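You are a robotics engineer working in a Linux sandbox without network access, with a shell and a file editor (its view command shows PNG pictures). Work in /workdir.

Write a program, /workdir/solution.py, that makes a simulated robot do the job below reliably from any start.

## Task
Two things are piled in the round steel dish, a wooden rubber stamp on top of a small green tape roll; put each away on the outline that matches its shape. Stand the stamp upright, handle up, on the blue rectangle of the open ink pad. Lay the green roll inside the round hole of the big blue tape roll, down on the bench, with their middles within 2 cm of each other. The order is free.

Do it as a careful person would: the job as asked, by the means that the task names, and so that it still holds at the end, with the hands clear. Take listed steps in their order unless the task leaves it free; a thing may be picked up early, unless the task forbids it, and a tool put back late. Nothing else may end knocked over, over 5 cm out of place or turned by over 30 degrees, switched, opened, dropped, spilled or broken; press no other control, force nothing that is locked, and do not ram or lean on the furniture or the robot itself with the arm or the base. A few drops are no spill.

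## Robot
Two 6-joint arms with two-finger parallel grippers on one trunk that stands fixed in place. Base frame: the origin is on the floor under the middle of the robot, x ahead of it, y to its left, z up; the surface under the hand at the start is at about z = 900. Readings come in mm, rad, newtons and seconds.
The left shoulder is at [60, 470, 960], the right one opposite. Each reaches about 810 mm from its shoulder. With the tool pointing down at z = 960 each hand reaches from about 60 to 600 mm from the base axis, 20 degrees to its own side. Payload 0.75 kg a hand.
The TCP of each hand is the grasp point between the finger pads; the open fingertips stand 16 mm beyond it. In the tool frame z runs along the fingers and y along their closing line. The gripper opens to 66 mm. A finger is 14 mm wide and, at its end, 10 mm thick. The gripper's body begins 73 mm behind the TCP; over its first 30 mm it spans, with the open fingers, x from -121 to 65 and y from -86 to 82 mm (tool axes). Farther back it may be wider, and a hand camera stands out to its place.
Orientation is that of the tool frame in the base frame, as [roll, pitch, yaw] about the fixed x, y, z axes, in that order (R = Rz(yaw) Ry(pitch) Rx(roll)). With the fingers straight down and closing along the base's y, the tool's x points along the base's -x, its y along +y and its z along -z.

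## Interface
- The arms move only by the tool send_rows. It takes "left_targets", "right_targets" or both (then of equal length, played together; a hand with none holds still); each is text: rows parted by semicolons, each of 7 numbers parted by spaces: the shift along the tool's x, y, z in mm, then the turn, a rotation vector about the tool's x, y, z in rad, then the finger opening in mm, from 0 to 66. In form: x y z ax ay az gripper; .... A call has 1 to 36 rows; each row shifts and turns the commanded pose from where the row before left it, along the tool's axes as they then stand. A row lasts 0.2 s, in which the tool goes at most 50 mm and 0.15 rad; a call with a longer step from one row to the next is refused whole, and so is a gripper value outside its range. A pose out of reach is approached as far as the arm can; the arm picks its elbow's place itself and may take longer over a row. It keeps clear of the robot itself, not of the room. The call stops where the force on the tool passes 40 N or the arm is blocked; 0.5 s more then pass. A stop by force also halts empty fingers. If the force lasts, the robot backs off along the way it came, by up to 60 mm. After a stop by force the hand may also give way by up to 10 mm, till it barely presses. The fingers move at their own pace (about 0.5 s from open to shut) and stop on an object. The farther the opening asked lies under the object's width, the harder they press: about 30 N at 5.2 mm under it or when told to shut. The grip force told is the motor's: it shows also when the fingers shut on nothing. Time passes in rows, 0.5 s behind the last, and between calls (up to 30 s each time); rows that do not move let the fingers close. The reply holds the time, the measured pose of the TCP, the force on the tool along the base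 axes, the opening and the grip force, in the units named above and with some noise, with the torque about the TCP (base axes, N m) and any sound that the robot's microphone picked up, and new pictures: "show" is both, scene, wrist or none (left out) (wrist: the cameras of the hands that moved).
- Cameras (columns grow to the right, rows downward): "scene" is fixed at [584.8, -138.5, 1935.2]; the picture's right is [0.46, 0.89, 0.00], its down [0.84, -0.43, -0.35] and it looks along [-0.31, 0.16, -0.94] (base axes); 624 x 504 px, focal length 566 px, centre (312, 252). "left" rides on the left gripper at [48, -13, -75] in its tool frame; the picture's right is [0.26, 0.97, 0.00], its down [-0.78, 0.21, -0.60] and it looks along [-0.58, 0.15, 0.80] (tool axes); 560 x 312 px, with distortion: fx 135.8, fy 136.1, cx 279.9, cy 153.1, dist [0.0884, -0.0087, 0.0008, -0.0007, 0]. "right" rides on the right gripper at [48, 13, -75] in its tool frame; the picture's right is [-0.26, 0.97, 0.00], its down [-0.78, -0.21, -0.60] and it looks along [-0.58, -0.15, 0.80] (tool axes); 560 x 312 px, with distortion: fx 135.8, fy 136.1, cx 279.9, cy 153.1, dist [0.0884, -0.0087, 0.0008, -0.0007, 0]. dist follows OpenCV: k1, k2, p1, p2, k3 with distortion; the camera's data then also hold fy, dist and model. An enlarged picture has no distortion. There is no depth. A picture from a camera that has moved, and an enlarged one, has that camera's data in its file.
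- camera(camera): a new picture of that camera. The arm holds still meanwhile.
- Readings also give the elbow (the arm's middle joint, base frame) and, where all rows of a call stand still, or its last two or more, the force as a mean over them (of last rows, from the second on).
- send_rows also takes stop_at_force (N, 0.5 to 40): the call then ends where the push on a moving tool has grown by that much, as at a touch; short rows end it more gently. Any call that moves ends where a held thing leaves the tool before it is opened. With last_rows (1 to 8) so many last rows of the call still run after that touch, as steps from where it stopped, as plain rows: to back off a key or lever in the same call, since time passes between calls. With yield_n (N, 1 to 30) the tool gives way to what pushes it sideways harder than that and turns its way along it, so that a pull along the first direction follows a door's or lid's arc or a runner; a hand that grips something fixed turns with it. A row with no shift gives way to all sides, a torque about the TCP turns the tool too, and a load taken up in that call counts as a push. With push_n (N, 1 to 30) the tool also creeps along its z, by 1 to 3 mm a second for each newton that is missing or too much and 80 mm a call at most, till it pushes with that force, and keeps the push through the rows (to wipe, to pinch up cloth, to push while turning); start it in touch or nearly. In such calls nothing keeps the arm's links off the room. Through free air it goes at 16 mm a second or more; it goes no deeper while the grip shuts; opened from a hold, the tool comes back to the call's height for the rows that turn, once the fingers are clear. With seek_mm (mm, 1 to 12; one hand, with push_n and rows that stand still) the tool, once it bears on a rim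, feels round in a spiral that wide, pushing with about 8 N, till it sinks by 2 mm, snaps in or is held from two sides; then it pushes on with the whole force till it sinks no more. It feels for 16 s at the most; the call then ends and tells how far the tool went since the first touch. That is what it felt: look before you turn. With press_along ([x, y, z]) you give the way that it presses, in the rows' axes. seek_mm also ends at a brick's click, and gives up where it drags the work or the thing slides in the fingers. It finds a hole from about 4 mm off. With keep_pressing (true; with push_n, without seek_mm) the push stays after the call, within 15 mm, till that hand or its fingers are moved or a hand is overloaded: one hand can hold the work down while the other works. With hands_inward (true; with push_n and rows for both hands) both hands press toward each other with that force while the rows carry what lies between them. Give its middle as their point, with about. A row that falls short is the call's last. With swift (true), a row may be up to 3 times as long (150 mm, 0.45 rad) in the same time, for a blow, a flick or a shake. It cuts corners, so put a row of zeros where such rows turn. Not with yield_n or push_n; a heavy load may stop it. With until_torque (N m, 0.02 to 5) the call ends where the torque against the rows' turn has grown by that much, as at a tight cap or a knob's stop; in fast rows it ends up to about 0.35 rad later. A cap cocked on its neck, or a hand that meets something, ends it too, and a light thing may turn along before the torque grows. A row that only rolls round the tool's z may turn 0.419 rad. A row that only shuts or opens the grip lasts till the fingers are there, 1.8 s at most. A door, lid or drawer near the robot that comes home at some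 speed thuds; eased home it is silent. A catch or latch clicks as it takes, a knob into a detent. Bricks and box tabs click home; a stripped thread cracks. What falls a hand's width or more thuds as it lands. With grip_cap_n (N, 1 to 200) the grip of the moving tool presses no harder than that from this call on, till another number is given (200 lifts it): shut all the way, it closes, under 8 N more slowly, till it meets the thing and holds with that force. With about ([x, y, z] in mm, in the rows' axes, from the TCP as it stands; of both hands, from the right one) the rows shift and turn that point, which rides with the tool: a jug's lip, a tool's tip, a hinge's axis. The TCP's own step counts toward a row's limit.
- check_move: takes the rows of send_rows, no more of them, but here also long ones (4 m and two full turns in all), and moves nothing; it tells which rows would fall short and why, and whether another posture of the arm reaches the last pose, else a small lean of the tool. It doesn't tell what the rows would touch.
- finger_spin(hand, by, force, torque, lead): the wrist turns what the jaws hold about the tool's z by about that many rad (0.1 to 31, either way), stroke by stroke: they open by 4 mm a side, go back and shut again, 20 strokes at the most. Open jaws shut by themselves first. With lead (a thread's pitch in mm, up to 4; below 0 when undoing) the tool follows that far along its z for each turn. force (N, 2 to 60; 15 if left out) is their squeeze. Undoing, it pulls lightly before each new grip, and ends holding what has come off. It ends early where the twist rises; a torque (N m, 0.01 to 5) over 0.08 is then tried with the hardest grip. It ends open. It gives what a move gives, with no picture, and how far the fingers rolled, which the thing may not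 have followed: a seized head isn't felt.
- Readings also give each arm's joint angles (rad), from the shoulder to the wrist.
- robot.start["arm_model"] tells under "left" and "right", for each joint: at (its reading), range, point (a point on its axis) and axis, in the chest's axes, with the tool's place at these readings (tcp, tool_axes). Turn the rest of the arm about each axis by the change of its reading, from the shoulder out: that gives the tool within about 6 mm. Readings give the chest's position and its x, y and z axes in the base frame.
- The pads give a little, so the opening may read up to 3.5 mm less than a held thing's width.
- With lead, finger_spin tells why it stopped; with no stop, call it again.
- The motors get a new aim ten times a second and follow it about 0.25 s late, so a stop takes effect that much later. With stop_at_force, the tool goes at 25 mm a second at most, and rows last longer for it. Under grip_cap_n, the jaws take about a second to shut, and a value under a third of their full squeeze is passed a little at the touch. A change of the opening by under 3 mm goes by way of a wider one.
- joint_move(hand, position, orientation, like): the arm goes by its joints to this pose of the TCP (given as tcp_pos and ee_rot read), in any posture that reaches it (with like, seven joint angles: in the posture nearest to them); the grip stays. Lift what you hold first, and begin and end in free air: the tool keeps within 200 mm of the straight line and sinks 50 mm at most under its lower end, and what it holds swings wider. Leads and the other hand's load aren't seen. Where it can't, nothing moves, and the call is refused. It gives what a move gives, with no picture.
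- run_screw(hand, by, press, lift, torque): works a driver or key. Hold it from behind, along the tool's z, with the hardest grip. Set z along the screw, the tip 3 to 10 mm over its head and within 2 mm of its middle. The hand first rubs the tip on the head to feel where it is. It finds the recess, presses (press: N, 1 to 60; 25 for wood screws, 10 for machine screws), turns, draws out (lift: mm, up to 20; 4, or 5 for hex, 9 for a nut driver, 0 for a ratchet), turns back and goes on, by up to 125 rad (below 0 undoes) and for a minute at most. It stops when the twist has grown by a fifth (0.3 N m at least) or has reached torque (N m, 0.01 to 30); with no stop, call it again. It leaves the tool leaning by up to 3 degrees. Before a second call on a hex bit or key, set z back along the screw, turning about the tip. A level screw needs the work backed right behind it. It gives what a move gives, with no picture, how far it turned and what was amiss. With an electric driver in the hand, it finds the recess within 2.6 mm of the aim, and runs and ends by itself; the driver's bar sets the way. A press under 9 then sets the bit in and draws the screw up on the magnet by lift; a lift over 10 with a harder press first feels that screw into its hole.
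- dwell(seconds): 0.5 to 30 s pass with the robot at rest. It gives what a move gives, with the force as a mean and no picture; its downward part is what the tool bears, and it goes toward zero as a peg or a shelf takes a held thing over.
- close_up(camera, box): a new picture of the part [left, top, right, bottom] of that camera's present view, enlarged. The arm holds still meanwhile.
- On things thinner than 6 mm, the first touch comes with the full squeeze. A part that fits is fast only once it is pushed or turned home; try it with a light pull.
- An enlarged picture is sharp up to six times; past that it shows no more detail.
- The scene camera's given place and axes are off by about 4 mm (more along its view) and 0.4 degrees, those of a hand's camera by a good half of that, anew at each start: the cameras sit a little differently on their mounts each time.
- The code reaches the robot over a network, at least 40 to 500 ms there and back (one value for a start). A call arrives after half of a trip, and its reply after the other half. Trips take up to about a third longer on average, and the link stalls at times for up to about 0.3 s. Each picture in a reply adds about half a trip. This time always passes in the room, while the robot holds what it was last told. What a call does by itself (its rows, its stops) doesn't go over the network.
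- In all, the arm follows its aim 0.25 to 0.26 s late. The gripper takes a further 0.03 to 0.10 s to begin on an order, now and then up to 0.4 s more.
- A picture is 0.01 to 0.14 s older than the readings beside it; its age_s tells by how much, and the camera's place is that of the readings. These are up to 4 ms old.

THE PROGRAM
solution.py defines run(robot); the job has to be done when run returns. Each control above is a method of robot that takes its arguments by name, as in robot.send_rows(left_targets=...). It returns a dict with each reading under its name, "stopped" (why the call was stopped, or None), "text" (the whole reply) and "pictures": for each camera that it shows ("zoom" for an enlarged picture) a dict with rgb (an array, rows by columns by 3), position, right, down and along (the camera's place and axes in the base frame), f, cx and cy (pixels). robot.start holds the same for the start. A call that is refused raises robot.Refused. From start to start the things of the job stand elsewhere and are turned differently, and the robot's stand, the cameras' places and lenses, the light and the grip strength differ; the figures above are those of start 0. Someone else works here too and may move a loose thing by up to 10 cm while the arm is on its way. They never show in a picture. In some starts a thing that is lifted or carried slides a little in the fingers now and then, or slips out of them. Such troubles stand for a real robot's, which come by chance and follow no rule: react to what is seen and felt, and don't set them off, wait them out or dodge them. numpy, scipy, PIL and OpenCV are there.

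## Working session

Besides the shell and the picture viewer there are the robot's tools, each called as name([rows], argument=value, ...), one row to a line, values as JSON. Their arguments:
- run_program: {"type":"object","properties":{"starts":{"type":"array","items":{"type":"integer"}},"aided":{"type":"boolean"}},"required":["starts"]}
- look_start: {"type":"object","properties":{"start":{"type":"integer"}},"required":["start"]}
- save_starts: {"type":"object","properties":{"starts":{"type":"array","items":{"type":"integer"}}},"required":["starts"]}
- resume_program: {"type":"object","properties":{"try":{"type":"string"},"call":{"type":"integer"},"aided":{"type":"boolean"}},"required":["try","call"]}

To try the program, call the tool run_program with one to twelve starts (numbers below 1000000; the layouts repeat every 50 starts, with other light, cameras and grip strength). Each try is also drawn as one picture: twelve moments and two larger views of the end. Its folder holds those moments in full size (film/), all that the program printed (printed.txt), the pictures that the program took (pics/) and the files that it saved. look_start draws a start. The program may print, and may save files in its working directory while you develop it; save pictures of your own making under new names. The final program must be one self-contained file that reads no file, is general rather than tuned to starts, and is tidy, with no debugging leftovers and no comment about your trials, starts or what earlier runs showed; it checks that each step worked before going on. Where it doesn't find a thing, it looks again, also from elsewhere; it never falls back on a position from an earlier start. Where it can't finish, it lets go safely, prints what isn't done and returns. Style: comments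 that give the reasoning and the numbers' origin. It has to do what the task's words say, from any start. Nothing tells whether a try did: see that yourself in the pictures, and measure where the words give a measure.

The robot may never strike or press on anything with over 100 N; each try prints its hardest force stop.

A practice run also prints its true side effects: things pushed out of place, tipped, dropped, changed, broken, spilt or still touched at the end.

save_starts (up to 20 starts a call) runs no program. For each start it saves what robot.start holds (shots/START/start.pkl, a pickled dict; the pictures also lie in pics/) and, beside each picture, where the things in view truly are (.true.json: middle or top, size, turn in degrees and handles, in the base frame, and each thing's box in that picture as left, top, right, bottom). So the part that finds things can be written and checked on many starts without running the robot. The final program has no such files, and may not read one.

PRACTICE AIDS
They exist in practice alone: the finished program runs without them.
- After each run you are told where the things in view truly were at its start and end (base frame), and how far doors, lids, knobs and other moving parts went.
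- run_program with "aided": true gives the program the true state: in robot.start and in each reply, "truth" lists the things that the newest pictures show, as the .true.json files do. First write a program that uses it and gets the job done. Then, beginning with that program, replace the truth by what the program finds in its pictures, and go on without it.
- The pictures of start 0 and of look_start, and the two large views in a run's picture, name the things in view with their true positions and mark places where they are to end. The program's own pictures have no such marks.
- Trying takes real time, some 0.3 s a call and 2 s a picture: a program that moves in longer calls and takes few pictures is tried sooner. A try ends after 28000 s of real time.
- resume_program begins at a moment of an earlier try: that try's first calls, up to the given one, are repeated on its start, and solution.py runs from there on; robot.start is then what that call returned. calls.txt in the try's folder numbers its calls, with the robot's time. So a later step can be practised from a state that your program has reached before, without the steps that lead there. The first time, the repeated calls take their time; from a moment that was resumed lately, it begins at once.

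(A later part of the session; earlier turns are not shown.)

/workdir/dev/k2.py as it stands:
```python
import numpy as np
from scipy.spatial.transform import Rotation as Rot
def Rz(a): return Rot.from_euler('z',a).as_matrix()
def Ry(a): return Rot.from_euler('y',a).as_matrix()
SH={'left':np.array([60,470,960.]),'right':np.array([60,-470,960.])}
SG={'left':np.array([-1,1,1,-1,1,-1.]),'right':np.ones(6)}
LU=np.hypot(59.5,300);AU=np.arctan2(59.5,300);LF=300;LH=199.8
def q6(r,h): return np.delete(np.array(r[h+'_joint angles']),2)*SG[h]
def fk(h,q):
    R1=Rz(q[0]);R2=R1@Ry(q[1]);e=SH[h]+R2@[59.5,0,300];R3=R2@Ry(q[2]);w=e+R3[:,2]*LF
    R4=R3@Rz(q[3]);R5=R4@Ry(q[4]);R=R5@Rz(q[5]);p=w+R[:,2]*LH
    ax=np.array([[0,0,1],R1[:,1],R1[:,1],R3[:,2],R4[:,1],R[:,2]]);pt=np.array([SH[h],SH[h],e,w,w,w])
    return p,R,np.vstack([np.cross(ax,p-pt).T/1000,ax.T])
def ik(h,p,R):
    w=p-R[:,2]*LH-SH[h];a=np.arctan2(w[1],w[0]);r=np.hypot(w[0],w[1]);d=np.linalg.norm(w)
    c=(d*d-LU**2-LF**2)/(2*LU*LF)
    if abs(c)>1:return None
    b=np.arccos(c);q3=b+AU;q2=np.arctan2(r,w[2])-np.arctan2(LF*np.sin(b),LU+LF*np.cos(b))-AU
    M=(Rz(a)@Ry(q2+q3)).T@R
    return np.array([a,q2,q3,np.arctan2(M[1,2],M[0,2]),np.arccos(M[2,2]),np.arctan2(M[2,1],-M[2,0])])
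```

run_program(starts=[36,0], aided=true)

```text
start 36: the program ran to its end; ended at 151 s after 139 calls; force stops 0; side effects: none; picture: runs/006_start36/film.png
truly, at the start (base frame, mm): rubber stamp middle [362.0, 0.0, 965.0], turned -90.0 degrees; ink pad top [357.0, -354.0, 914.0], turned 12.0 degrees; insulating tape middle [362.0, 0.0, 916.0], turned -90.0 degrees; white front bench middle [640.0, 185.0, 885.0], turned -90.0 degrees; steel sample dish middle [362.0, 0.0, 925.0], turned -90.0 degrees; masking tape middle [388.0, 246.0, 912.0], turned -90.0 degrees; ink pad middle [350.0, -319.0, 908.0], turned 12.0 degrees; cup lid middle [610.0, -255.0, 1004.0], turned -85.0 degrees; plastic cup middle [587.0, 220.0, 953.0], turned -105.0 degrees; plastic cup middle [610.0, -255.0, 953.0], turned -85.0 degrees
truly, at the end (base frame, mm): rubber stamp middle [362.0, 0.0, 965.0], turned -90.0 degrees; ink pad top [357.0, -354.0, 914.0], turned 12.0 degrees; insulating tape middle [362.0, 0.0, 916.0], turned -90.0 degrees; white front bench middle [640.0, 185.0, 885.0], turned -90.0 degrees; ink pad middle [350.0, -319.0, 908.0], turned 12.0 degrees; masking tape middle [388.0, 246.0, 912.0], turned -90.0 degrees; plastic cup middle [605.0, -350.0, 953.0], turned -65.0 degrees; cup lid middle [610.0, -255.0, 1004.0], turned -85.0 degrees; plastic cup middle [587.0, 220.0, 953.0], turned -105.0 degrees; plastic cup middle [610.0, -255.0, 953.0], turned -85.0 degrees
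truly, parts that move: feed handwheel turns from 0 (shut) to 360 (open) degrees: -0 at the start, -0 to -0 on the way, -0 at the end; red belt off key slides from 0 (shut) to 3 (open) mm: -0 at the start, -0 to -0 on the way, -0 at the end; green belt on key slides from 0 (shut) to 3 (open) mm: -0 at the start, -0 to -0 on the way, -0 at the end; yellow reset key slides from 0 (shut) to 3 (open) mm: -0 at the start, -0 to -0 on the way, -0 at the end; blue find part key slides from 0 (shut) to 3 (open) mm: -0 at the start, -0 to -0 on the way, -0 at the end; black forward key slides from 0 (shut) to 3 (open) mm: -0 at the start, -0 to -0 on the way, -0 at the end; white back key slides from 0 (shut) to 3 (open) mm: -0 at the start, -0 to -0 on the way, -0 at the end; red main switch turns from -90 (shut) to 0 (open) degrees: 0 at the start, 0 to 0 on the way, 0 at the end
 3.3] w 66.0 0.2 
 left t 126.9 cmd [ 415.    -1.1 1048.7] err [  3.   -0.2 -15.3] rot [0.9 1.3 0.2] F [15.2, -18.7, 4.7] w 66.0 0.1 
 left t 127.7 cmd [ 422.6   -0.5 1059.3] err [-2.3  1.   2.4] rot [-0.4 -0.3 -0.2] F [-12.8, 15.4, -8.6] w 66.0 0.1 
 left t 128.9 cmd [ 413.4    1.3 1063.8] err [ 4.3  0.6 -3. ] rot [-0.3  0.3  0.2] F [8.3, -10.1, 4.8] w 66.0 0.1 
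 left t 129.7 cmd [ 420.    0. 1060.] err [-0.3  0.3  1.4] rot [-0.2  0.1 -0.5] F [3.9, -6.2, 6.9] w 66.0 0.0 
 left t 133.3 cmd [ 300.  400. 1000.] err [ 2.4 -2.4 -3. ] rot [-0.7  0.3 -0.2] F [10.9, -3.6, 1.8] w 66.0 0.0 
 left t 134.4 cmd [ 300.  400. 1000.] err [ 2.2 -1.5 -3.3] rot [-0.7  0.4 -0.2] F [9.6, -4.8, 1.6] w 66.0 0.0 
 left t 135.2 cmd [ 297.5  398.9 1002.6] err [ 1.5  0.4 -3.8] rot [-0.6  0.2 -0. ] F [8.3, -0.3, -0.8] w 66.0 0.0 
 left t 136.4 cmd [ 304.1  399.8 1003.3] err [-2.5  0.5 -1.6] rot [-1.   0.1 -0. ] F [-9.5, 1.1, -5.8] w 66.0 0.1 
 left t 137.3 cmd [ 280.2  408.8 1007.1] err [ 2.8  0.6 -0.4] rot [-0.7  0.2  0.2] F [10.4, -0.8, 2.2] w 66.0 0.0 
 left t 138.5 cmd [297.7 401.  997. ] err [1.1 1.3 3.3] rot [-0.9 -0.5 -0.2] F [-1.3, -1.3, 5.5] w 66.0 0.0 
 left t 139.3 cmd [ 293.9  398.8 1002. ] err [-0.   2.4 -2.5] rot [-0.7  0.1  0.1] F [-3.6, 2.2, -6.5] w 66.0 0.1 
 left t 140.4 cmd [ 285.8  410.  1006.7] err [ 1.4 -0.5 -1.8] rot [-1.   0.7 -0.3] F [7.9, -3.6, 5.2] w 66.0 0.1 
 left t 141.2 cmd [ 301.5  398.  1001.1] err [-3.1  2.  -0.4] rot [-0.9 -0.3  0.2] F [-7.7, 3.6, -4.8] w 66.0 0.0 
 left t 142.4 cmd [296.4 407.  992.4] err [ 1.8 -0.5 -1.3] rot [-1.   0.7 -0. ] F [9.5, -4.1, 4.3] w 66.0 0.0 
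 left t 143.1 cmd [301.  398.6 988.9] err [0.5 0.4 1.1] rot [-1.2  0.1  0.3] F [6.6, -0.6, 4.7] w 66.0 0.1 
 left t 144.3 cmd [ 301.8  399.7 1002.3] err [-2.8 -0.7  0.5] rot [-1.  -0.2 -0.2] F [-8.7, -0.2, -6.5] w 66.0 0.0 
 left t 145.1 cmd [297.1 398.  999.9] err [1.2 0.4 2.5] rot [-0.9 -0.6  0.1] F [5.1, 0.2, 3.8] w 66.0 0.0 
 left t 146.2 cmd [314.1 415.6 983. ] err [ 0.8 -1.9  3.6] rot [-0.9 -0.5 -0.1] F [0.4, -1.3, 5.9] w 66.0 0.0 
 left t 147.0 cmd [ 302.8  397.4 1001.7] err [ 1.1  0.8 -5.4] rot [-0.9  1.   0.2] F [1.9, 0.5, -7.7] w 66.0 0.0 
 left t 148.2 cmd [298.1 395.9 996.7] err [ 2.5 -0.4 -0.2] rot [-0.9  0.3  0.1] F [4.3, -0.5, -0.4] w 66.0 0.1 
 left t 148.9 cmd [ 300.  400. 1000.] err [ 2.1 -2.1 -1.9] rot [-1.1  0.8 -0.1] F [9.4, -3.9, 3.5] w 66.0 0.1 
 left t 150.8 cmd [ 280.  400. 1160.] err [-1.3  2.9 -2. ] rot [-1.  -0.4 -0.2] F [-7.5, 2.1, -9.3] w 66.0 0.0

start 0: the program ran to its end; ended at 164 s after 139 calls; force stops 0; side effects: none; picture: runs/006_start0/film.png
truly, at the start (base frame, mm): rubber stamp middle [289.0, 0.0, 965.0], turned -90.0 degrees; ink pad top [415.0, -309.0, 914.0], turned 108.0 degrees; insulating tape middle [289.0, 0.0, 916.0], turned -90.0 degrees; white front bench middle [590.0, 185.0, 885.0], turned -90.0 degrees; steel sample dish middle [289.0, 0.0, 925.0], turned -90.0 degrees; masking tape middle [358.0, 317.0, 912.0], turned -90.0 degrees; plastic cup middle [514.0, 220.0, 953.0], turned -105.0 degrees; ink pad middle [381.0, -320.0, 908.0], turned 108.0 degrees; cup lid middle [560.0, -255.0, 1004.0], turned -85.0 degrees; plastic cup middle [560.0, -255.0, 953.0], turned -85.0 degrees; plastic cup middle [555.0, -350.0, 953.0], turned -65.0 degrees; cracked cup middle [599.0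, 300.0, 953.0], turned -85.0 degrees
truly, at the end (base frame, mm): rubber stamp middle [289.0, 0.0, 965.0], turned -90.0 degrees; ink pad top [415.0, -309.0, 914.0], turned 108.0 degrees; insulating tape middle [289.0, 0.0, 916.0], turned -90.0 degrees; white front bench middle [590.0, 185.0, 885.0], turned -90.0 degrees; masking tape middle [358.0, 317.0, 912.0], turned -90.0 degrees; ink pad middle [381.0, -320.0, 908.0], turned 108.0 degrees; plastic cup middle [555.0, -350.0, 953.0], turned -65.0 degrees; cup lid middle [560.0, -255.0, 1004.0], turned -85.0 degrees; plastic cup middle [514.0, 220.0, 953.0], turned -105.0 degrees; plastic cup middle [560.0, -255.0, 953.0], turned -85.0 degrees; cracked cup middle [599.0, 300.0, 953.0], turned -85.0 degrees; green test key middle [630.0, 400.0, 947.0], slid to -0.0 (shut 0.0, open 3.0)
truly, parts that move: green test key slides from 0 (shut) to 3 (open) mm: -0 at the start, -0 to -0 on the way, -0 at the end; tester ram slides from 0 (shut) to 58 (open) mm: 0 at the start, 0 to 0 on the way, 0 at the end; feed handwheel turns from 0 (shut) to 360 (open) degrees: -0 at the start, -0 to -0 on the way, -0 at the end; red belt off key slides from 0 (shut) to 3 (open) mm: -0 at the start, -0 to -0 on the way, -0 at the end; green belt on key slides from 0 (shut) to 3 (open) mm: -0 at the start, -0 to -0 on the way, -0 at the end; yellow reset key slides from 0 (shut) to 3 (open) mm: -0 at the start, -0 to -0 on the way, -0 at the end; blue find part key slides from 0 (shut) to 3 (open) mm: -0 at the start, -0 to -0 on the way, -0 at the end; black forward key slides from 0 (shut) to 3 (open) mm: -0 at the start, -0 to -0 on the way, -0 at the end
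w 66.3 0.1 
 left t 138.3 cmd [ 415.    -1.1 1048.7] err [  2.2  -2.6 -17.3] rot [1.3 1.4 0.1] F [16.4, -22.1, 6.2] w 66.3 0.0 
 left t 139.2 cmd [ 422.6   -0.5 1059.3] err [-3.5  0.1  2.5] rot [ 0.  -0.2 -0.4] F [-16.0, 19.4, -9.7] w 66.3 0.1 
 left t 140.4 cmd [ 413.4    1.3 1063.8] err [ 2.5 -0.8 -3.5] rot [0.  0.5 0.4] F [9.2, -11.5, 6.1] w 66.3 0.1 
 left t 141.3 cmd [ 420.    0. 1060.] err [-2.4 -0.9  1.5] rot [ 0.3  0.3 -0.5] F [-1.0, 2.3, 1.9] w 66.3 0.1 
 left t 145.1 cmd [ 300.  400. 1000.] err [ 3.4 -5.  -3.2] rot [-0.5  0.3 -0.2] F [13.7, -4.8, 2.6] w 66.3 0.0 
 left t 146.3 cmd [ 300.  400. 1000.] err [ 2.7 -3.9 -3.8] rot [-0.5  0.4 -0.2] F [14.1, -4.4, 1.7] w 66.3 0.1 
 left t 147.2 cmd [ 297.5  398.9 1002.6] err [ 2.5 -2.  -5.2] rot [-0.4  0.4 -0.1] F [9.5, -2.9, -1.6] w 66.3 0.1 
 left t 148.5 cmd [ 304.1  399.8 1003.3] err [-1.8 -1.2 -2.4] rot [-0.6 -0.3 -0. ] F [-11.3, 1.2, -7.7] w 66.3 0.0 
 left t 149.3 cmd [ 280.2  408.8 1007.1] err [ 5.5 -1.5 -2.2] rot [-0.9  0.4 -0.2] F [13.9, -2.2, 4.5] w 66.3 0.1 
 left t 150.6 cmd [297.7 401.  997. ] err [ 1.  -0.3  2.5] rot [-0.8 -0.4  0.2] F [1.1, 0.5, 7.0] w 66.3 0.0 
 left t 151.6 cmd [ 293.9  398.8 1002. ] err [-0.2  0.2 -3.4] rot [-0.7  0.3 -0.1] F [1.9, 1.1, -5.8] w 66.3 0.0 
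 left t 152.8 cmd [ 285.8  410.  1006.7] err [ 1.5 -1.7 -1.8] rot [-0.5  0.6 -0.1] F [12.0, -3.9, 6.5] w 66.3 0.0 
 left t 153.7 cmd [ 301.5  398.  1001.1] err [-3.9  1.6  0.6] rot [-0.8 -0.1  0.1] F [-9.0, 3.6, -7.3] w 66.3 0.0 
 left t 155.0 cmd [296.4 407.  992.4] err [ 0.5 -0.8 -1.3] rot [-0.7  0.8  0.2] F [12.7, -3.9, 5.5] w 66.3 0.1 
 left t 155.9 cmd [301.  398.6 988.9] err [ 0.7 -0.2  3.2] rot [-1.3  0.   0.1] F [6.8, -1.2, 6.1] w 66.3 0.0 
 left t 157.2 cmd [ 301.8  399.7 1002.3] err [-3.1  0.7 -2.3] rot [-0.7 -0.1  0. ] F [-10.5, 1.5, -7.7] w 66.3 0.2 
 left t 158.1 cmd [297.1 398.  999.9] err [0.3 1.  0.3] rot [-0.8 -0.3  0.3] F [-3.8, 2.5, -1.6] w 66.3 0.0 
 left t 159.4 cmd [314.1 415.6 983. ] err [0.3 1.5 4.2] rot [-0.7 -0.7  0.1] F [-0.4, -1.7, 7.9] w 66.3 0.0 
 left t 160.2 cmd [ 302.8  397.4 1001.7] err [-1.6  2.6 -8.6] rot [-1.   1.2  0.2] F [2.6, 0.6, -9.7] w 66.3 0.0 
 left t 161.5 cmd [298.1 395.9 996.7] err [-1.   1.3 -3.1] rot [-0.4  0.3  0.1] F [-1.6, 1.9, -6.6] w 66.3 0.0 
 left t 162.4 cmd [ 300.  400. 1000.] err [-1.7  0.  -5.9] rot [-0.6  1.5 -0. ] F [4.1, -2.4, -6.1] w 66.3 0.0 
 left t 164.3 cmd [ 280.  400. 1160.] err [-1.2  3.9 -1.5] rot [-1.  -0.3 -0.5] F [-9.9, 1.5, -11.8] w 66.3 0.1
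```

```bash
cd /workdir; cat > dev/an1.py <<'E'
import pickle,sys
from k2 import *
from PIL import Image, ImageDraw
np.set_printoptions(precision=3,suppress=True,linewidth=200)
im=Image.new('RGB',(1800,1200),'white');dr=ImageDraw.Draw(im)
row=0
for s in (36,0):
  D=pickle.load(open(f'/workdir/runs/006_start{s}/d.pkl','rb'))
  for h in('right','left'):
    E=[];T=[];dq=[];prev=None
    for hh,p,R,r in D:
        if hh!=h: continue
        q=q6(r,h);qc=ik(h,p,R);_,_,J=fk(h,q)
        tau=J.T@np.r_[r[h+'_ft_force'],r[h+'_torque']]
        E.append(qc-q);T.append(tau);dq.append(q-prev if prev is not None else q*0);prev=q
    E,T,dq=map(np.array,(E,T,dq))
    print(s,h)
    for j in range(6):
        k=np.polyfit(T[:,j],E[:,j],1);res=E[:,j]-np.polyval(k,T[:,j])
        up=dq[:,j]>.004;dn=dq[:,j]<-.004
        print(j,'slope',k,'res',res.std().round(4),'up',E[up,j].mean().round(4),E[up,j].std().round(4),'dn',E[dn,j].mean().round(4),E[dn,j].std().round(4),'tau',T[up,j].mean().round(2),T[dn,j].mean().round(2))
        x0,y0=j*300+150,row*300+150
        dr.line([x0-140,y0,x0+140,y0],fill='gray');dr.line([x0,y0-140,x0,y0+140],fill='gray')
        for a,b in zip(dq[:,j],E[:,j]):
            x=x0+np.clip(a*2000,-140,140);y=y0-b*4000;dr.ellipse([x-2,y-2,x+2,y+2],fill='red')
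    row+=1
im.save('/workdir/dev/m.png')
E
cd dev; python3 an1.py
```

```text
36 right
0 slope [-0.006  0.005] res 0.0067 up 0.0086 0.0066 dn 0.0012 0.0063 tau -0.38 0.37
1 slope [ 0.005 -0.007] res 0.0125 up 0.0119 0.0034 dn -0.0209 0.0086 tau 1.61 -0.59
2 slope [-0.002 -0.004] res 0.0053 up 0.0049 0.0062 dn -0.0112 0.0053 tau -4.86 4.6
3 slope [-0.003 -0.005] res 0.007 up -0.0042 0.0067 dn -0.0074 0.0066 tau 0.06 -0.05
4 slope [ 0.001 -0.   ] res 0.0064 up 0.0055 0.0043 dn -0.0051 0.0053 tau 1.96 -1.97
5 slope [-0.062  0.008] res 0.009 up 0.0126 0.0089 dn 0.0054 0.0082 tau -0.01 0.01
36 left
0 slope [-0.005 -0.008] res 0.0064 up -0.0056 0.0072 dn -0.012 0.006 tau -0.29 0.35
1 slope [ 0.003 -0.001] res 0.0142 up 0.0143 0.0052 dn -0.0177 0.0079 tau 1.03 0.16
2 slope [-0.002 -0.004] res 0.0071 up 0.0043 0.0057 dn -0.0112 0.0095 tau -3.67 4.05
3 slope [-0.004  0.01 ] res 0.0081 up 0.0112 0.0066 dn 0.0082 0.0091 tau 0.07 0.02
4 slope [0.001 0.002] res 0.0071 up 0.0068 0.006 dn -0.0035 0.0046 tau 1.2 -1.57
5 slope [ 0.003 -0.01 ] res 0.0087 up -0.0082 0.0089 dn -0.0122 0.0077 tau -0.01 0.01
0 right
0 slope [-0.006  0.004] res 0.0045 up 0.0064 0.0042 dn 0.001 0.0045 tau -0.28 0.36
1 slope [ 0.004 -0.008] res 0.0152 up 0.0125 0.008 dn -0.023 0.0129 tau 2.09 -0.5
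2 slope [-0.001 -0.002] res 0.0104 up 0.0056 0.0092 dn -0.0105 0.0114 tau -4.9 4.89
3 slope [-0.003 -0.008] res 0.0068 up -0.0063 0.0065 dn -0.0112 0.0066 tau 0.05 0.01
4 slope [ 0.001 -0.002] res 0.0081 up 0.0041 0.0065 dn -0.007 0.0063 tau 1.85 -1.99
5 slope [-0.056  0.005] res 0.0068 up 0.0102 0.0067 dn 0.0029 0.0059 tau -0.01 0.01
0 left
0 slope [-0.009 -0.006] res 0.0064 up -0.0028 0.0057 dn -0.0096 0.0066 tau -0.25 0.23
1 slope [ 0.004 -0.007] res 0.0141 up 0.0085 0.0112 dn -0.0235 0.0091 tau 1.63 -0.29
2 slope [-0.002 -0.   ] res 0.0061 up 0.0088 0.0052 dn -0.0092 0.0076 tau -4.95 5.46
3 slope [0.004 0.008] res 0.0073 up 0.0111 0.0074 dn 0.0062 0.0072 tau 0.04 -0.01
4 slope [ 0.    -0.001] res 0.0081 up 0.0042 0.0065 dn -0.0074 0.0055 tau 1.55 -1.8
5 slope [-0.022 -0.007] res 0.008 up -0.0041 0.0081 dn -0.0104 0.0084 tau -0.0 0.02
```

View /workdir/dev/m.png

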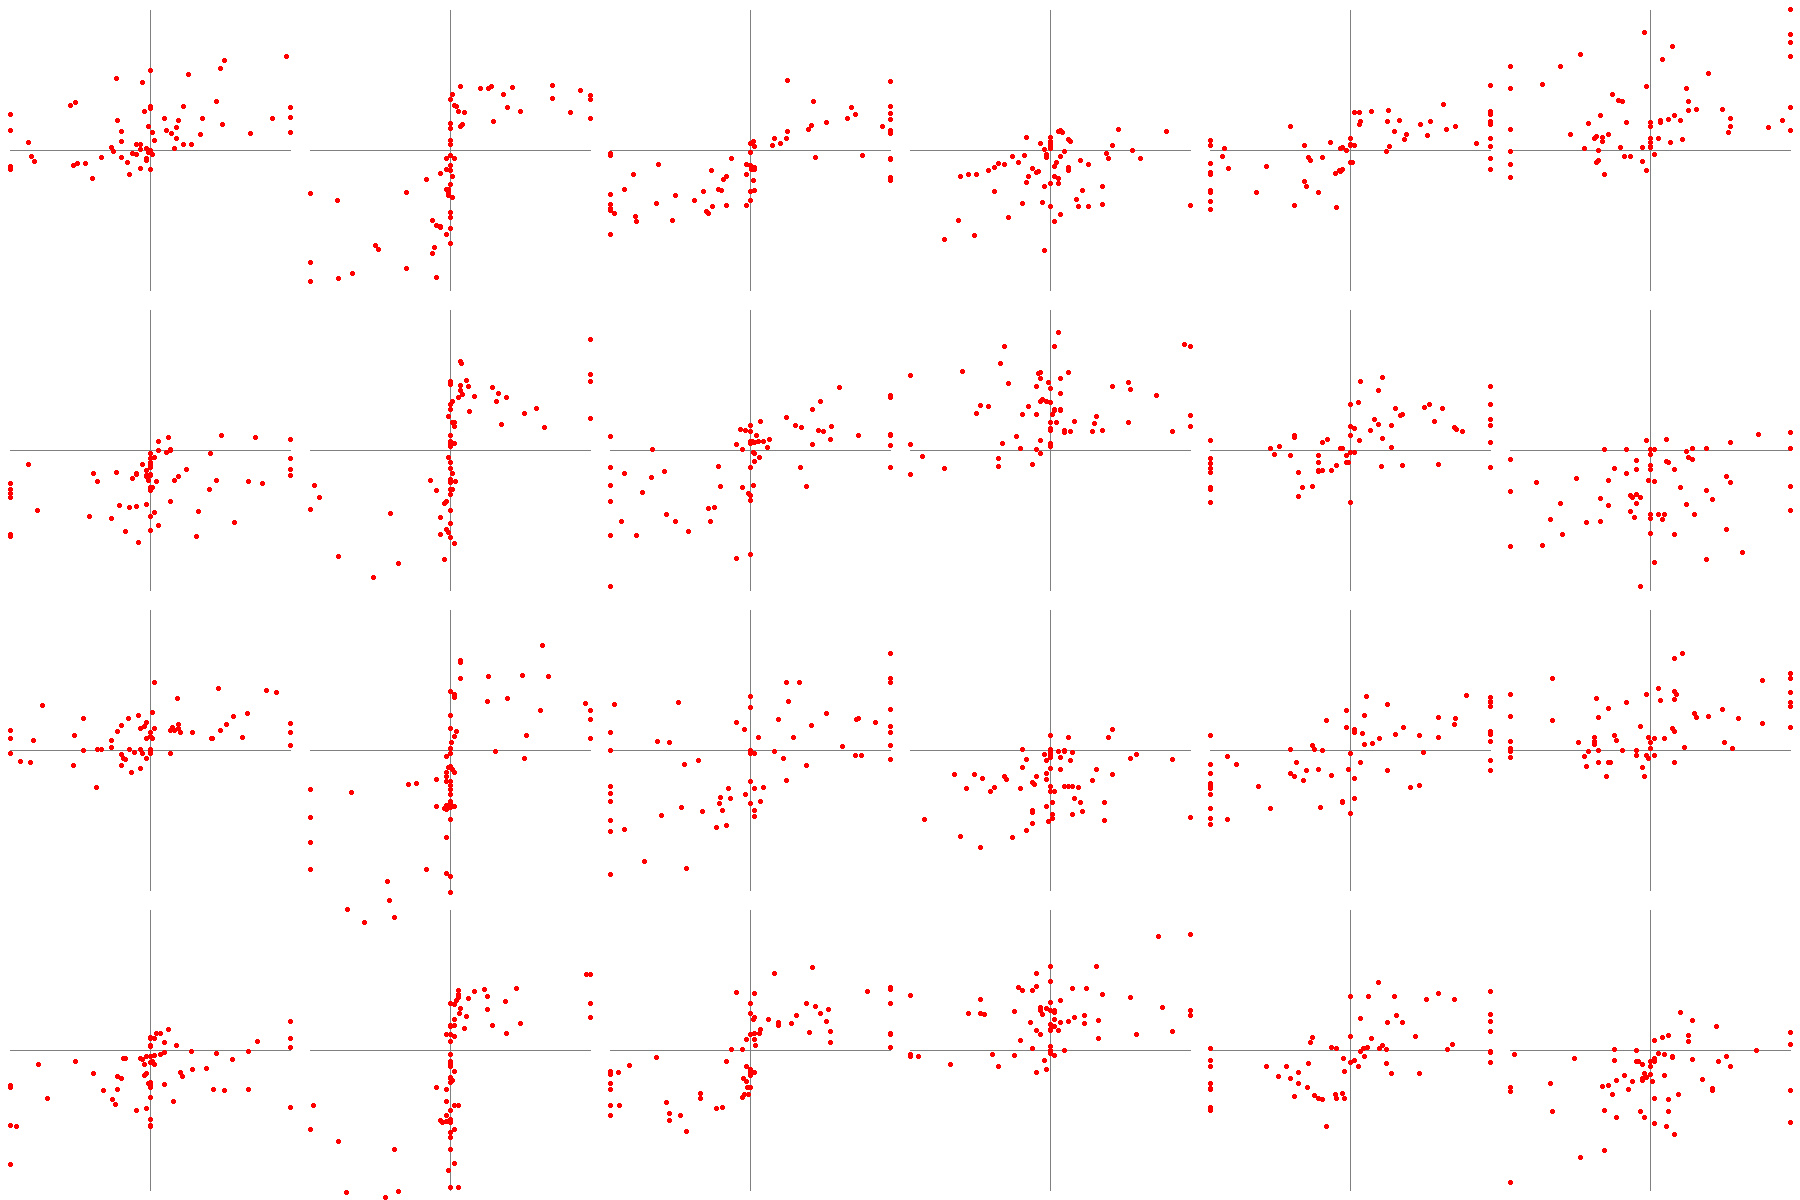

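```bash
cd /workdir; cat > dev/an1.py <<'E'
import pickle,sys
from k2 import *
from scipy.optimize import least_squares
from PIL import Image, ImageDraw
np.set_printoptions(precision=4,suppress=True,linewidth=200)
im=Image.new('RGB',(1800,1200),'white');dr=ImageDraw.Draw(im)
row=0
for s in (36,0):
  D=pickle.load(open(f'/workdir/runs/006_start{s}/d.pkl','rb'))
  st=pickle.load(open(f'/workdir/shots/{s}/start.pkl','rb'))
  for h in('right','left'):
    d=[x for x in D if x[0]==h]
    p0=np.array(st[h+'_tcp_pos']);R0=Rot.from_euler('xyz',st[h+'_ee_rot']).as_matrix()
    Q=np.array([q6(x[3],h) for x in d]);dq=np.vstack([Q[:1]*0,np.diff(Q,axis=0)])
    def lag(x):
        G=Rot.from_rotvec(x[3:6]/100).as_matrix()
        return np.array([ik(h,p0+x[:3]+G@(p-p0),G@R) for _,p,R,r in d])-Q
    reach=np.array([np.hypot(*(np.array(x[3][h+'_tcp_pos'])-SH[h])[:2]) for x in d])/500
    def res(x):
        E=lag(x)-np.sign(dq)*x[6:12]/100
        E[:,1]-=x[12]/100*reach;E[:,2]-=x[13]/100;E[:,4]-=x[14]/100
        return E[np.abs(dq)>.004]
    f=least_squares(res,np.zeros(15));print(s,h,f.x,f.fun.std(),Rot.from_matrix(np.diag([-1,1,-1])@R0.T).as_rotvec()*100)
    E=lag(f.x)
    W=np.array([np.r_[x[3][h+'_ft_force'],x[3][h+'_torque']] for x in d]);J=np.array([fk(h,q)[2] for q in Q])
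    T=np.einsum('nij,ni->nj',J,W)
    for j in range(6):
        x0,y0=j*300+150,row*300+150
        dr.line([x0-140,y0,x0+140,y0],fill='gray');dr.line([x0,y0-140,x0,y0+140],fill='gray')
        for a,b in zip(dq[:,j],E[:,j]):
            x=x0+np.clip(a*2000,-140,140);y=y0-b*4000;dr.ellipse([x-2,y-2,x+2,y+2],fill='red')
    if s==36:
      for j in range(6):
        A=np.c_[E,np.ones(len(E))];k=np.linalg.lstsq(A,T[:,j],rcond=None)[0];print('  ',j,k.round(1),(T[:,j]-A@k).std().round(2),T[:,j].std().round(2))
    row+=1
im.save('/workdir/dev/m.png')
E
cd dev; python3 an1.py; python3 -c "
from PIL import Image
i=Image.open('m.png');i.resize((1200,800)).save('m.png')"
```

```text
36 right [-1.8143 -3.1519  8.1816  1.4846 -1.1879  0.2011  0.4256  1.7409  0.8209  0.2721  0.5303  0.3929 -2.3009 -0.7937  0.3138] 0.004384975729139214 [ 0.8591 -0.6003  0.0567]
   0 [-67.7  -0.6  -3.3   2.6   4.9  12.7  -0. ] 0.3 0.44
   1 [  35.7   -2.6 -138.4   81.4  -19.5   18.6   -0.6] 1.12 1.64
   2 [ 100.2  146.8 -280.6   80.8 -109.2   14.6    1.1] 2.11 4.57
   3 [-30.3  -0.7  -2.1 -24.1   0.6  -3.1  -0. ] 0.14 0.2
   4 [  31.8  128.5 -155.1   47.7 -118.1   16.3    1.6] 1.3 3.04
   5 [ 0.2 -0.3 -1.6 -5.7 -1.  -3.6 -0. ] 0.03 0.04
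36 left [-0.8745  3.09    8.9963 -2.0411 -1.1773 -0.0846  0.3628  1.6235  0.8209  0.3038  0.5169  0.2671 -1.9817 -0.6825 -0.1789] 0.004864298910709618 [-1.0591 -0.7002 -0.037 ]
   0 [-85.9  -2.1   8.5 -15.6  22.4  23.2   0.1] 0.27 0.4
   1 [  16.4  -16.5 -146.5   26.8  -46.1   51.    -1.1] 1.08 1.64
   2 [  32.6   77.9 -356.9    9.1 -241.8   26.2   -1.7] 2.05 4.02
   3 [-46.8  -0.1   1.4 -24.7   8.7   6.2   0. ] 0.14 0.21
   4 [  26.1   84.  -199.6   10.9 -174.1    4.5   -0.4] 1.3 2.67
   5 [-0.8  0.3 -0.9 -3.2 -0.3 -3.2 -0. ] 0.03 0.03
0 right [-1.144  -1.8139  8.3734  2.1067 -1.2852 -0.0298  0.3105  1.8286  0.8464  0.3232  0.5399  0.371  -2.1653 -0.8017 -0.5793] 0.005584678065945814 [ 1.0593 -0.2998 -0.0423]
0 left [-0.5704  2.1942  6.6856 -1.7266 -0.9698  0.0043  0.3759  1.7206  0.9734  0.3674  0.5724  0.3494 -2.2178 -0.5667 -0.3226] 0.005895435723051503 [-1.0597 -0.4992  0.1619]
```

View /workdir/dev/m.png

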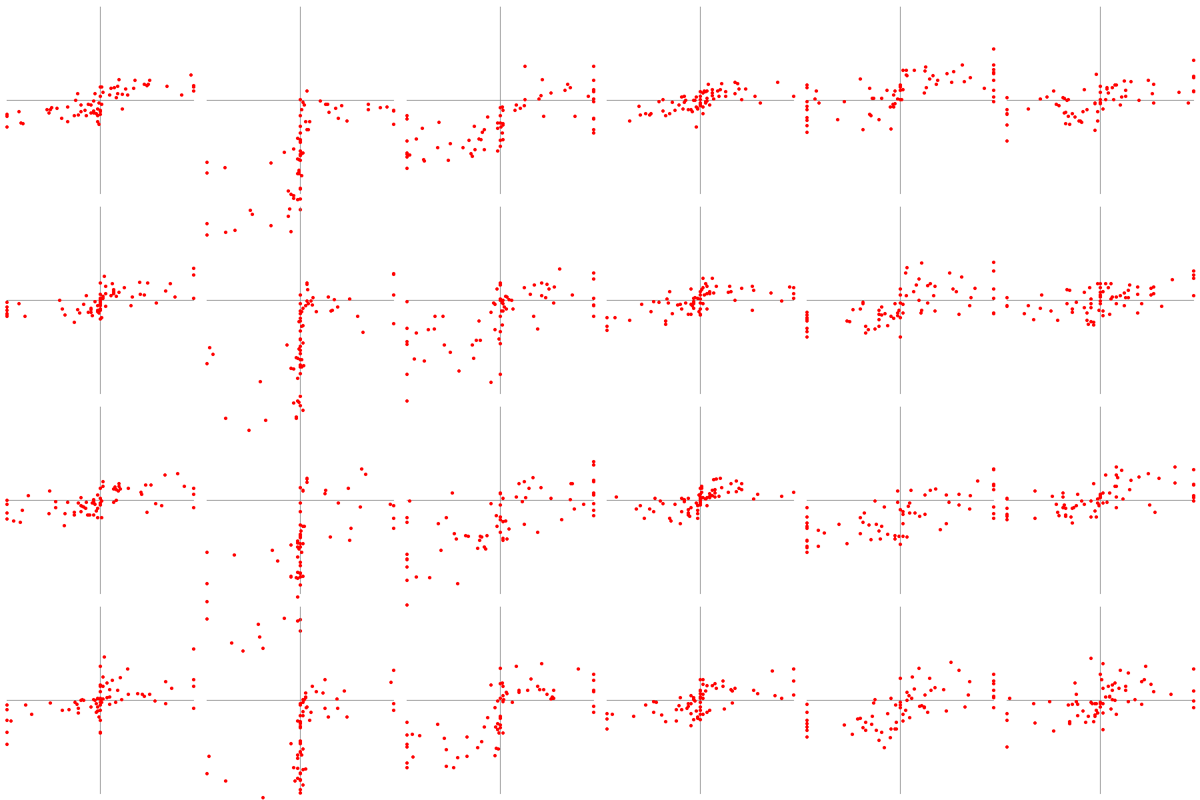

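```bash
cd /workdir; cat > dev/cam.py <<'E'
import numpy as np, cv2, json
from scipy.spatial.transform import Rotation as Rot
def load(f):
    c=json.load(open(f.replace('.png','.json')));c={k:(np.array(v) if isinstance(v,list) else v) for k,v in c.items()}
    c['rgb']=cv2.imread(f)[:,:,::-1].copy();return c
def proj(c,P):
    d=(np.asarray(P,float)-c['position'])@np.array([c['right'],c['down'],c['along']]).T
    x,y=d[...,0]/d[...,2],d[...,1]/d[...,2]
    if 'dist' in c:
        k1,k2,p1,p2,k3=c['dist'];r=x*x+y*y;k=1+k1*r+k2*r*r+k3*r**3
        x,y=x*k+2*p1*x*y+p2*(r+2*x*x),y*k+p1*(r+2*y*y)+2*p2*x*y
    return np.stack([c['cx']+c['f']*x,c['cy']+c.get('fy',c['f'])*y],-1)
def circ(c,r,z,n=60):
    a=np.linspace(0,2*np.pi,n);return np.c_[c[0]+r*np.cos(a),c[1]+r*np.sin(a),np.full(n,z)]
def rect(c,l,w,yaw,z):
    a=np.radians(yaw);u=np.array([np.cos(a),np.sin(a)]);v=np.array([-u[1],u[0]])
    p=[np.array(c[:2])+u*l/2*i+v*w/2*j for i,j in((1,1),(1,-1),(-1,-1),(-1,1),(1,1))]
    p=np.vstack([np.linspace(p[i],p[i+1],8) for i in range(4)])
    return np.c_[p,np.full(len(p),z)]
def draw(im,c,P,col=(255,0,0),s=1):
    uv=(proj(c,P)*s-.5)*16
    if np.abs(uv).max()<1e6: cv2.polylines(im,[uv.astype(np.int32)],False,col,1,cv2.LINE_AA,4)
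E
cat > dev/an2.py <<'E'
from cam import *
import pickle
ims=[]
for s in (36,0):
    for tag,r in pickle.load(open(f'/workdir/runs/006_start{s}/log.pkl','rb')):
        for n,c in r.get('pictures',{}).items():
            im=c['rgb'].copy()
            for t in r['truth']:
                if t['name']=='masking tape': draw(im,c,circ(t['centre'],56,925));draw(im,c,circ(t['centre'],38,925))
                if t['name']=='steel sample dish': draw(im,c,circ(t['centre'],59,951))
                if t['name']=='ink pad' and 'top' in t: draw(im,c,rect(t['top'],96,58,t['yaw'],914))
            ims.append(im)
ims=[ims[i] for i in (0,1,2,3,4,5,6,9,13)]
cv2.imwrite('/workdir/dev/m.png',np.vstack([np.hstack(ims[i:i+3]) for i in (0,3,6)])[:,:,::-1])
E
cd dev; python3 an2.py
```

```text
(no output)
```

View /workdir/dev/m.png

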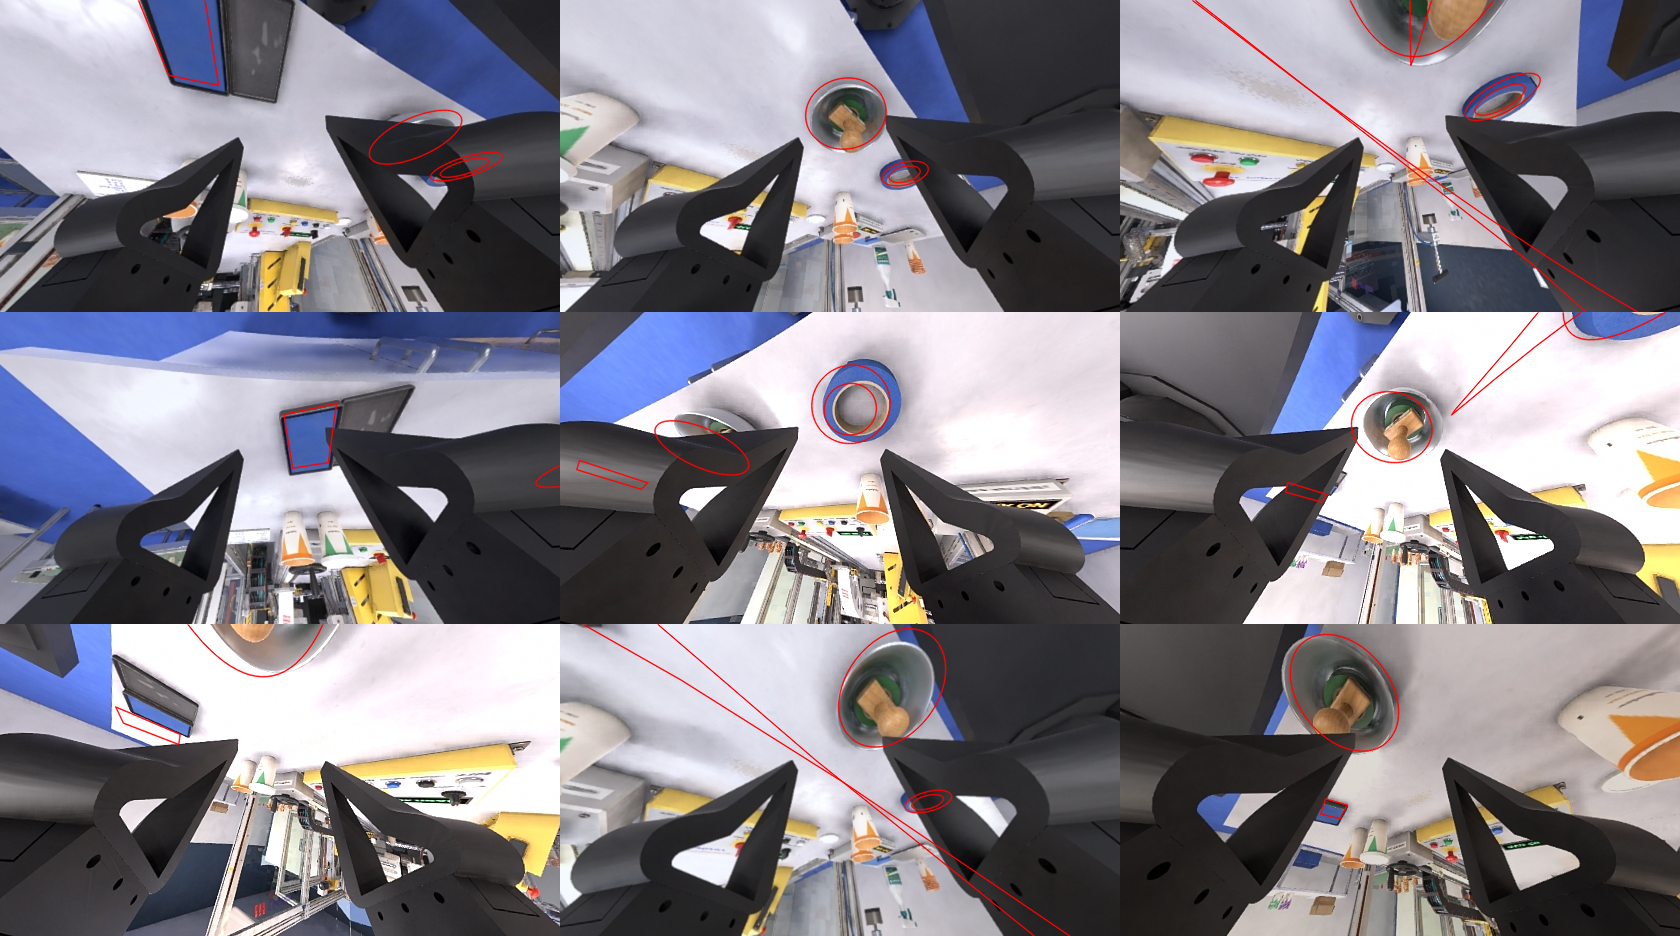

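```bash
cd /workdir; cat > dev/an3.py <<'E'
import pickle,sys
from k2 import *
from scipy.optimize import least_squares
np.set_printoptions(precision=4,suppress=True,linewidth=200)
S=[]
for s in (36,0):
  D=pickle.load(open(f'/workdir/runs/006_start{s}/d.pkl','rb'))
  st=pickle.load(open(f'/workdir/shots/{s}/start.pkl','rb'))
  for h in('right','left'):
    d=[x for x in D if x[0]==h]
    p0=np.array(st[h+'_tcp_pos']);R0=Rot.from_euler('xyz',st[h+'_ee_rot']).as_matrix()
    G=np.diag([-1,1,-1])@R0.T
    S.append((h,np.array([ik(h,p0+[0,0,6.5]+G@(p-p0),G@R) for _,p,R,r in d]),np.array([q6(x[3],h) for x in d])))
def ev(de,keep=1):
    out=[];oq=[]
    for h,C,Q in S:
        s=np.zeros(6);b=None
        for i in range(1,len(C)):
            nb=C[i-1]-Q[i-1]-s
            b=nb if b is None else b+keep*(nb-b)
            s=np.clip(s+C[i]-C[i-1],-de,de)
            if np.abs(C[i]-C[i-1]).max()>.3: b=None;continue
            q=C[i]-b-s
            e=fk(h,q)[0]-fk(h,Q[i])[0];out.append(Rz(-q[0])@e);oq.append(q-Q[i])
    return np.array(out),np.array(oq)
for de in (np.zeros(6),np.array([4,17,8,3,5,3])/1e3):
  for keep in(1,.5,.3):
    a,b=ev(de,keep);print(keep,a.std(0),np.abs(a).max(0),b.std(0))
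f=least_squares(lambda x:ev(x/1e3,.5)[1].ravel(),[4,17,8,3,5,3]);print(f.x);a,b=ev(f.x/1e3,.5);print(a.std(0),b.std(0))
h,C,Q=S[0]
for i in range(2,34): print(((C[i]-C[i-1])*1e3).round().astype(int),((C[i]-Q[i])*1e3).round().astype(int))
E
cd dev; python3 an3.py
```

```text
1 [3.253  2.1086 7.609 ] [ 8.2407  5.7386 20.9169] [0.0063 0.0222 0.0158 0.0063 0.0097 0.0073]
0.5 [2.6994 1.697  6.4347] [ 7.7351  4.6441 19.4525] [0.0052 0.0181 0.0128 0.005  0.0081 0.006 ]
0.3 [2.635  1.65   6.1974] [ 8.5774  4.7222 19.4155] [0.0051 0.0172 0.012  0.0047 0.0078 0.0058]
1 [1.1121 1.1294 2.2641] [3.5533 4.1481 6.2799] [0.0035 0.006  0.0073 0.0037 0.0055 0.0053]
0.5 [0.995  0.9911 1.964 ] [3.6004 3.3865 6.057 ] [0.0032 0.0052 0.0065 0.0031 0.0049 0.0045]
0.3 [1.0143 1.0261 1.942 ] [3.6605 3.3645 6.6055] [0.0033 0.0052 0.0065 0.003  0.0049 0.0045]
[ 3.6317 19.1198  9.7688  3.3855  5.5481  3.3711]
[0.9277 0.9627 1.8815] [0.0031 0.0049 0.0062 0.0031 0.0048 0.0045]
[0 0 0 0 0 0] [ -3 -13 -19  -3   9  -5]
[ -4   6   2  -1   2 -11] [  0  -7 -20  -5  11  -1]
[ -3   5 -16  24   0  28] [ -1  -2 -23   0  10   8]
[-61  29 -68 -16  97 -90] [ -3  13 -33  -4  25  -2]
[  71  -40   90  -10 -102   74] [  7 -23  -9  -3   5   6]
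[-26  -3 -30  34  21 -32] [ -1 -24 -20   3   8   5]
[-12   8  67  -3 -82  16] [  1 -15  -4  -4  -2   6]
[ 43   1 -61 -30  75  26] [ 11 -15 -19  -7  10  14]
[-21 -21  40  15 -44 -32] [  4 -28   3  -1  -6   7]
[ 81  36 -92 -29 134 142] [ 10   3 -17  -2  10   9]
[ -70  -32   82   18 -112 -116] [  1 -22  -7   1   2   3]
[ -5  -8  30   1 -25 -22] [  0 -21  -8  -1   0   2]
[ 84  52 -67 -33  67  42] [  7  12 -29  -2  15   4]
[-69 -27  16  33 -29 -28] [ -4 -14 -14   1   6   0]
[-23  12 -27   6  14 -28] [ -3  -2 -25  -1  15  -2]
[ 17 -18  34  -7 -17  31] [  7 -20 -10  -5   3  10]
[ 352  487 -681   -4  194    1] [  5  14 -36   3  12   2]
[0 0 0 0 0 0] [  3  10 -27   3  11   2]
[  3  -4   4  -1 -10  -1] [  5   6 -23   1   8   0]
[-21  41 -36  38   3 -33] [ -6  16 -40   5  11   0]
[ 60 -15 -52 -35  33 111] [  5   0 -33  -4  18   5]
[-44 -11  70   0 -26 -86] [ -3  -9 -16  -2  11  -4]
[ 22   9 -28 -13  46  51] [  2   0 -32  -2  18   7]
[ -38   98 -217   11  160   -7] [ -7  18 -50   5  28  -2]
[  19 -123  256   -4 -203  -29] [  1 -33  -8   0   1  -4]
[-19   9  15   6  -9 -25] [  0 -19 -26  -1  15  -3]
[-16  57 -84  33  47 -22] [ -2  17 -42   1  22   3]
[ 23 -55  62 -28 -35  40] [  8 -31 -13  -4   3   4]
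[ 15  -4  34   0 -47  -8] [  2 -26 -17   1   3   0]
[ 27 -95 179 -22 -98  18] [  4 -30  -9  -2  -3   2]
[ -39   98 -218   11  155  -14] [ -3  17 -46   4  21  -2]
[ 19  29 -53  -8  20  -2] [  4  11 -37  -2  20   0]
```

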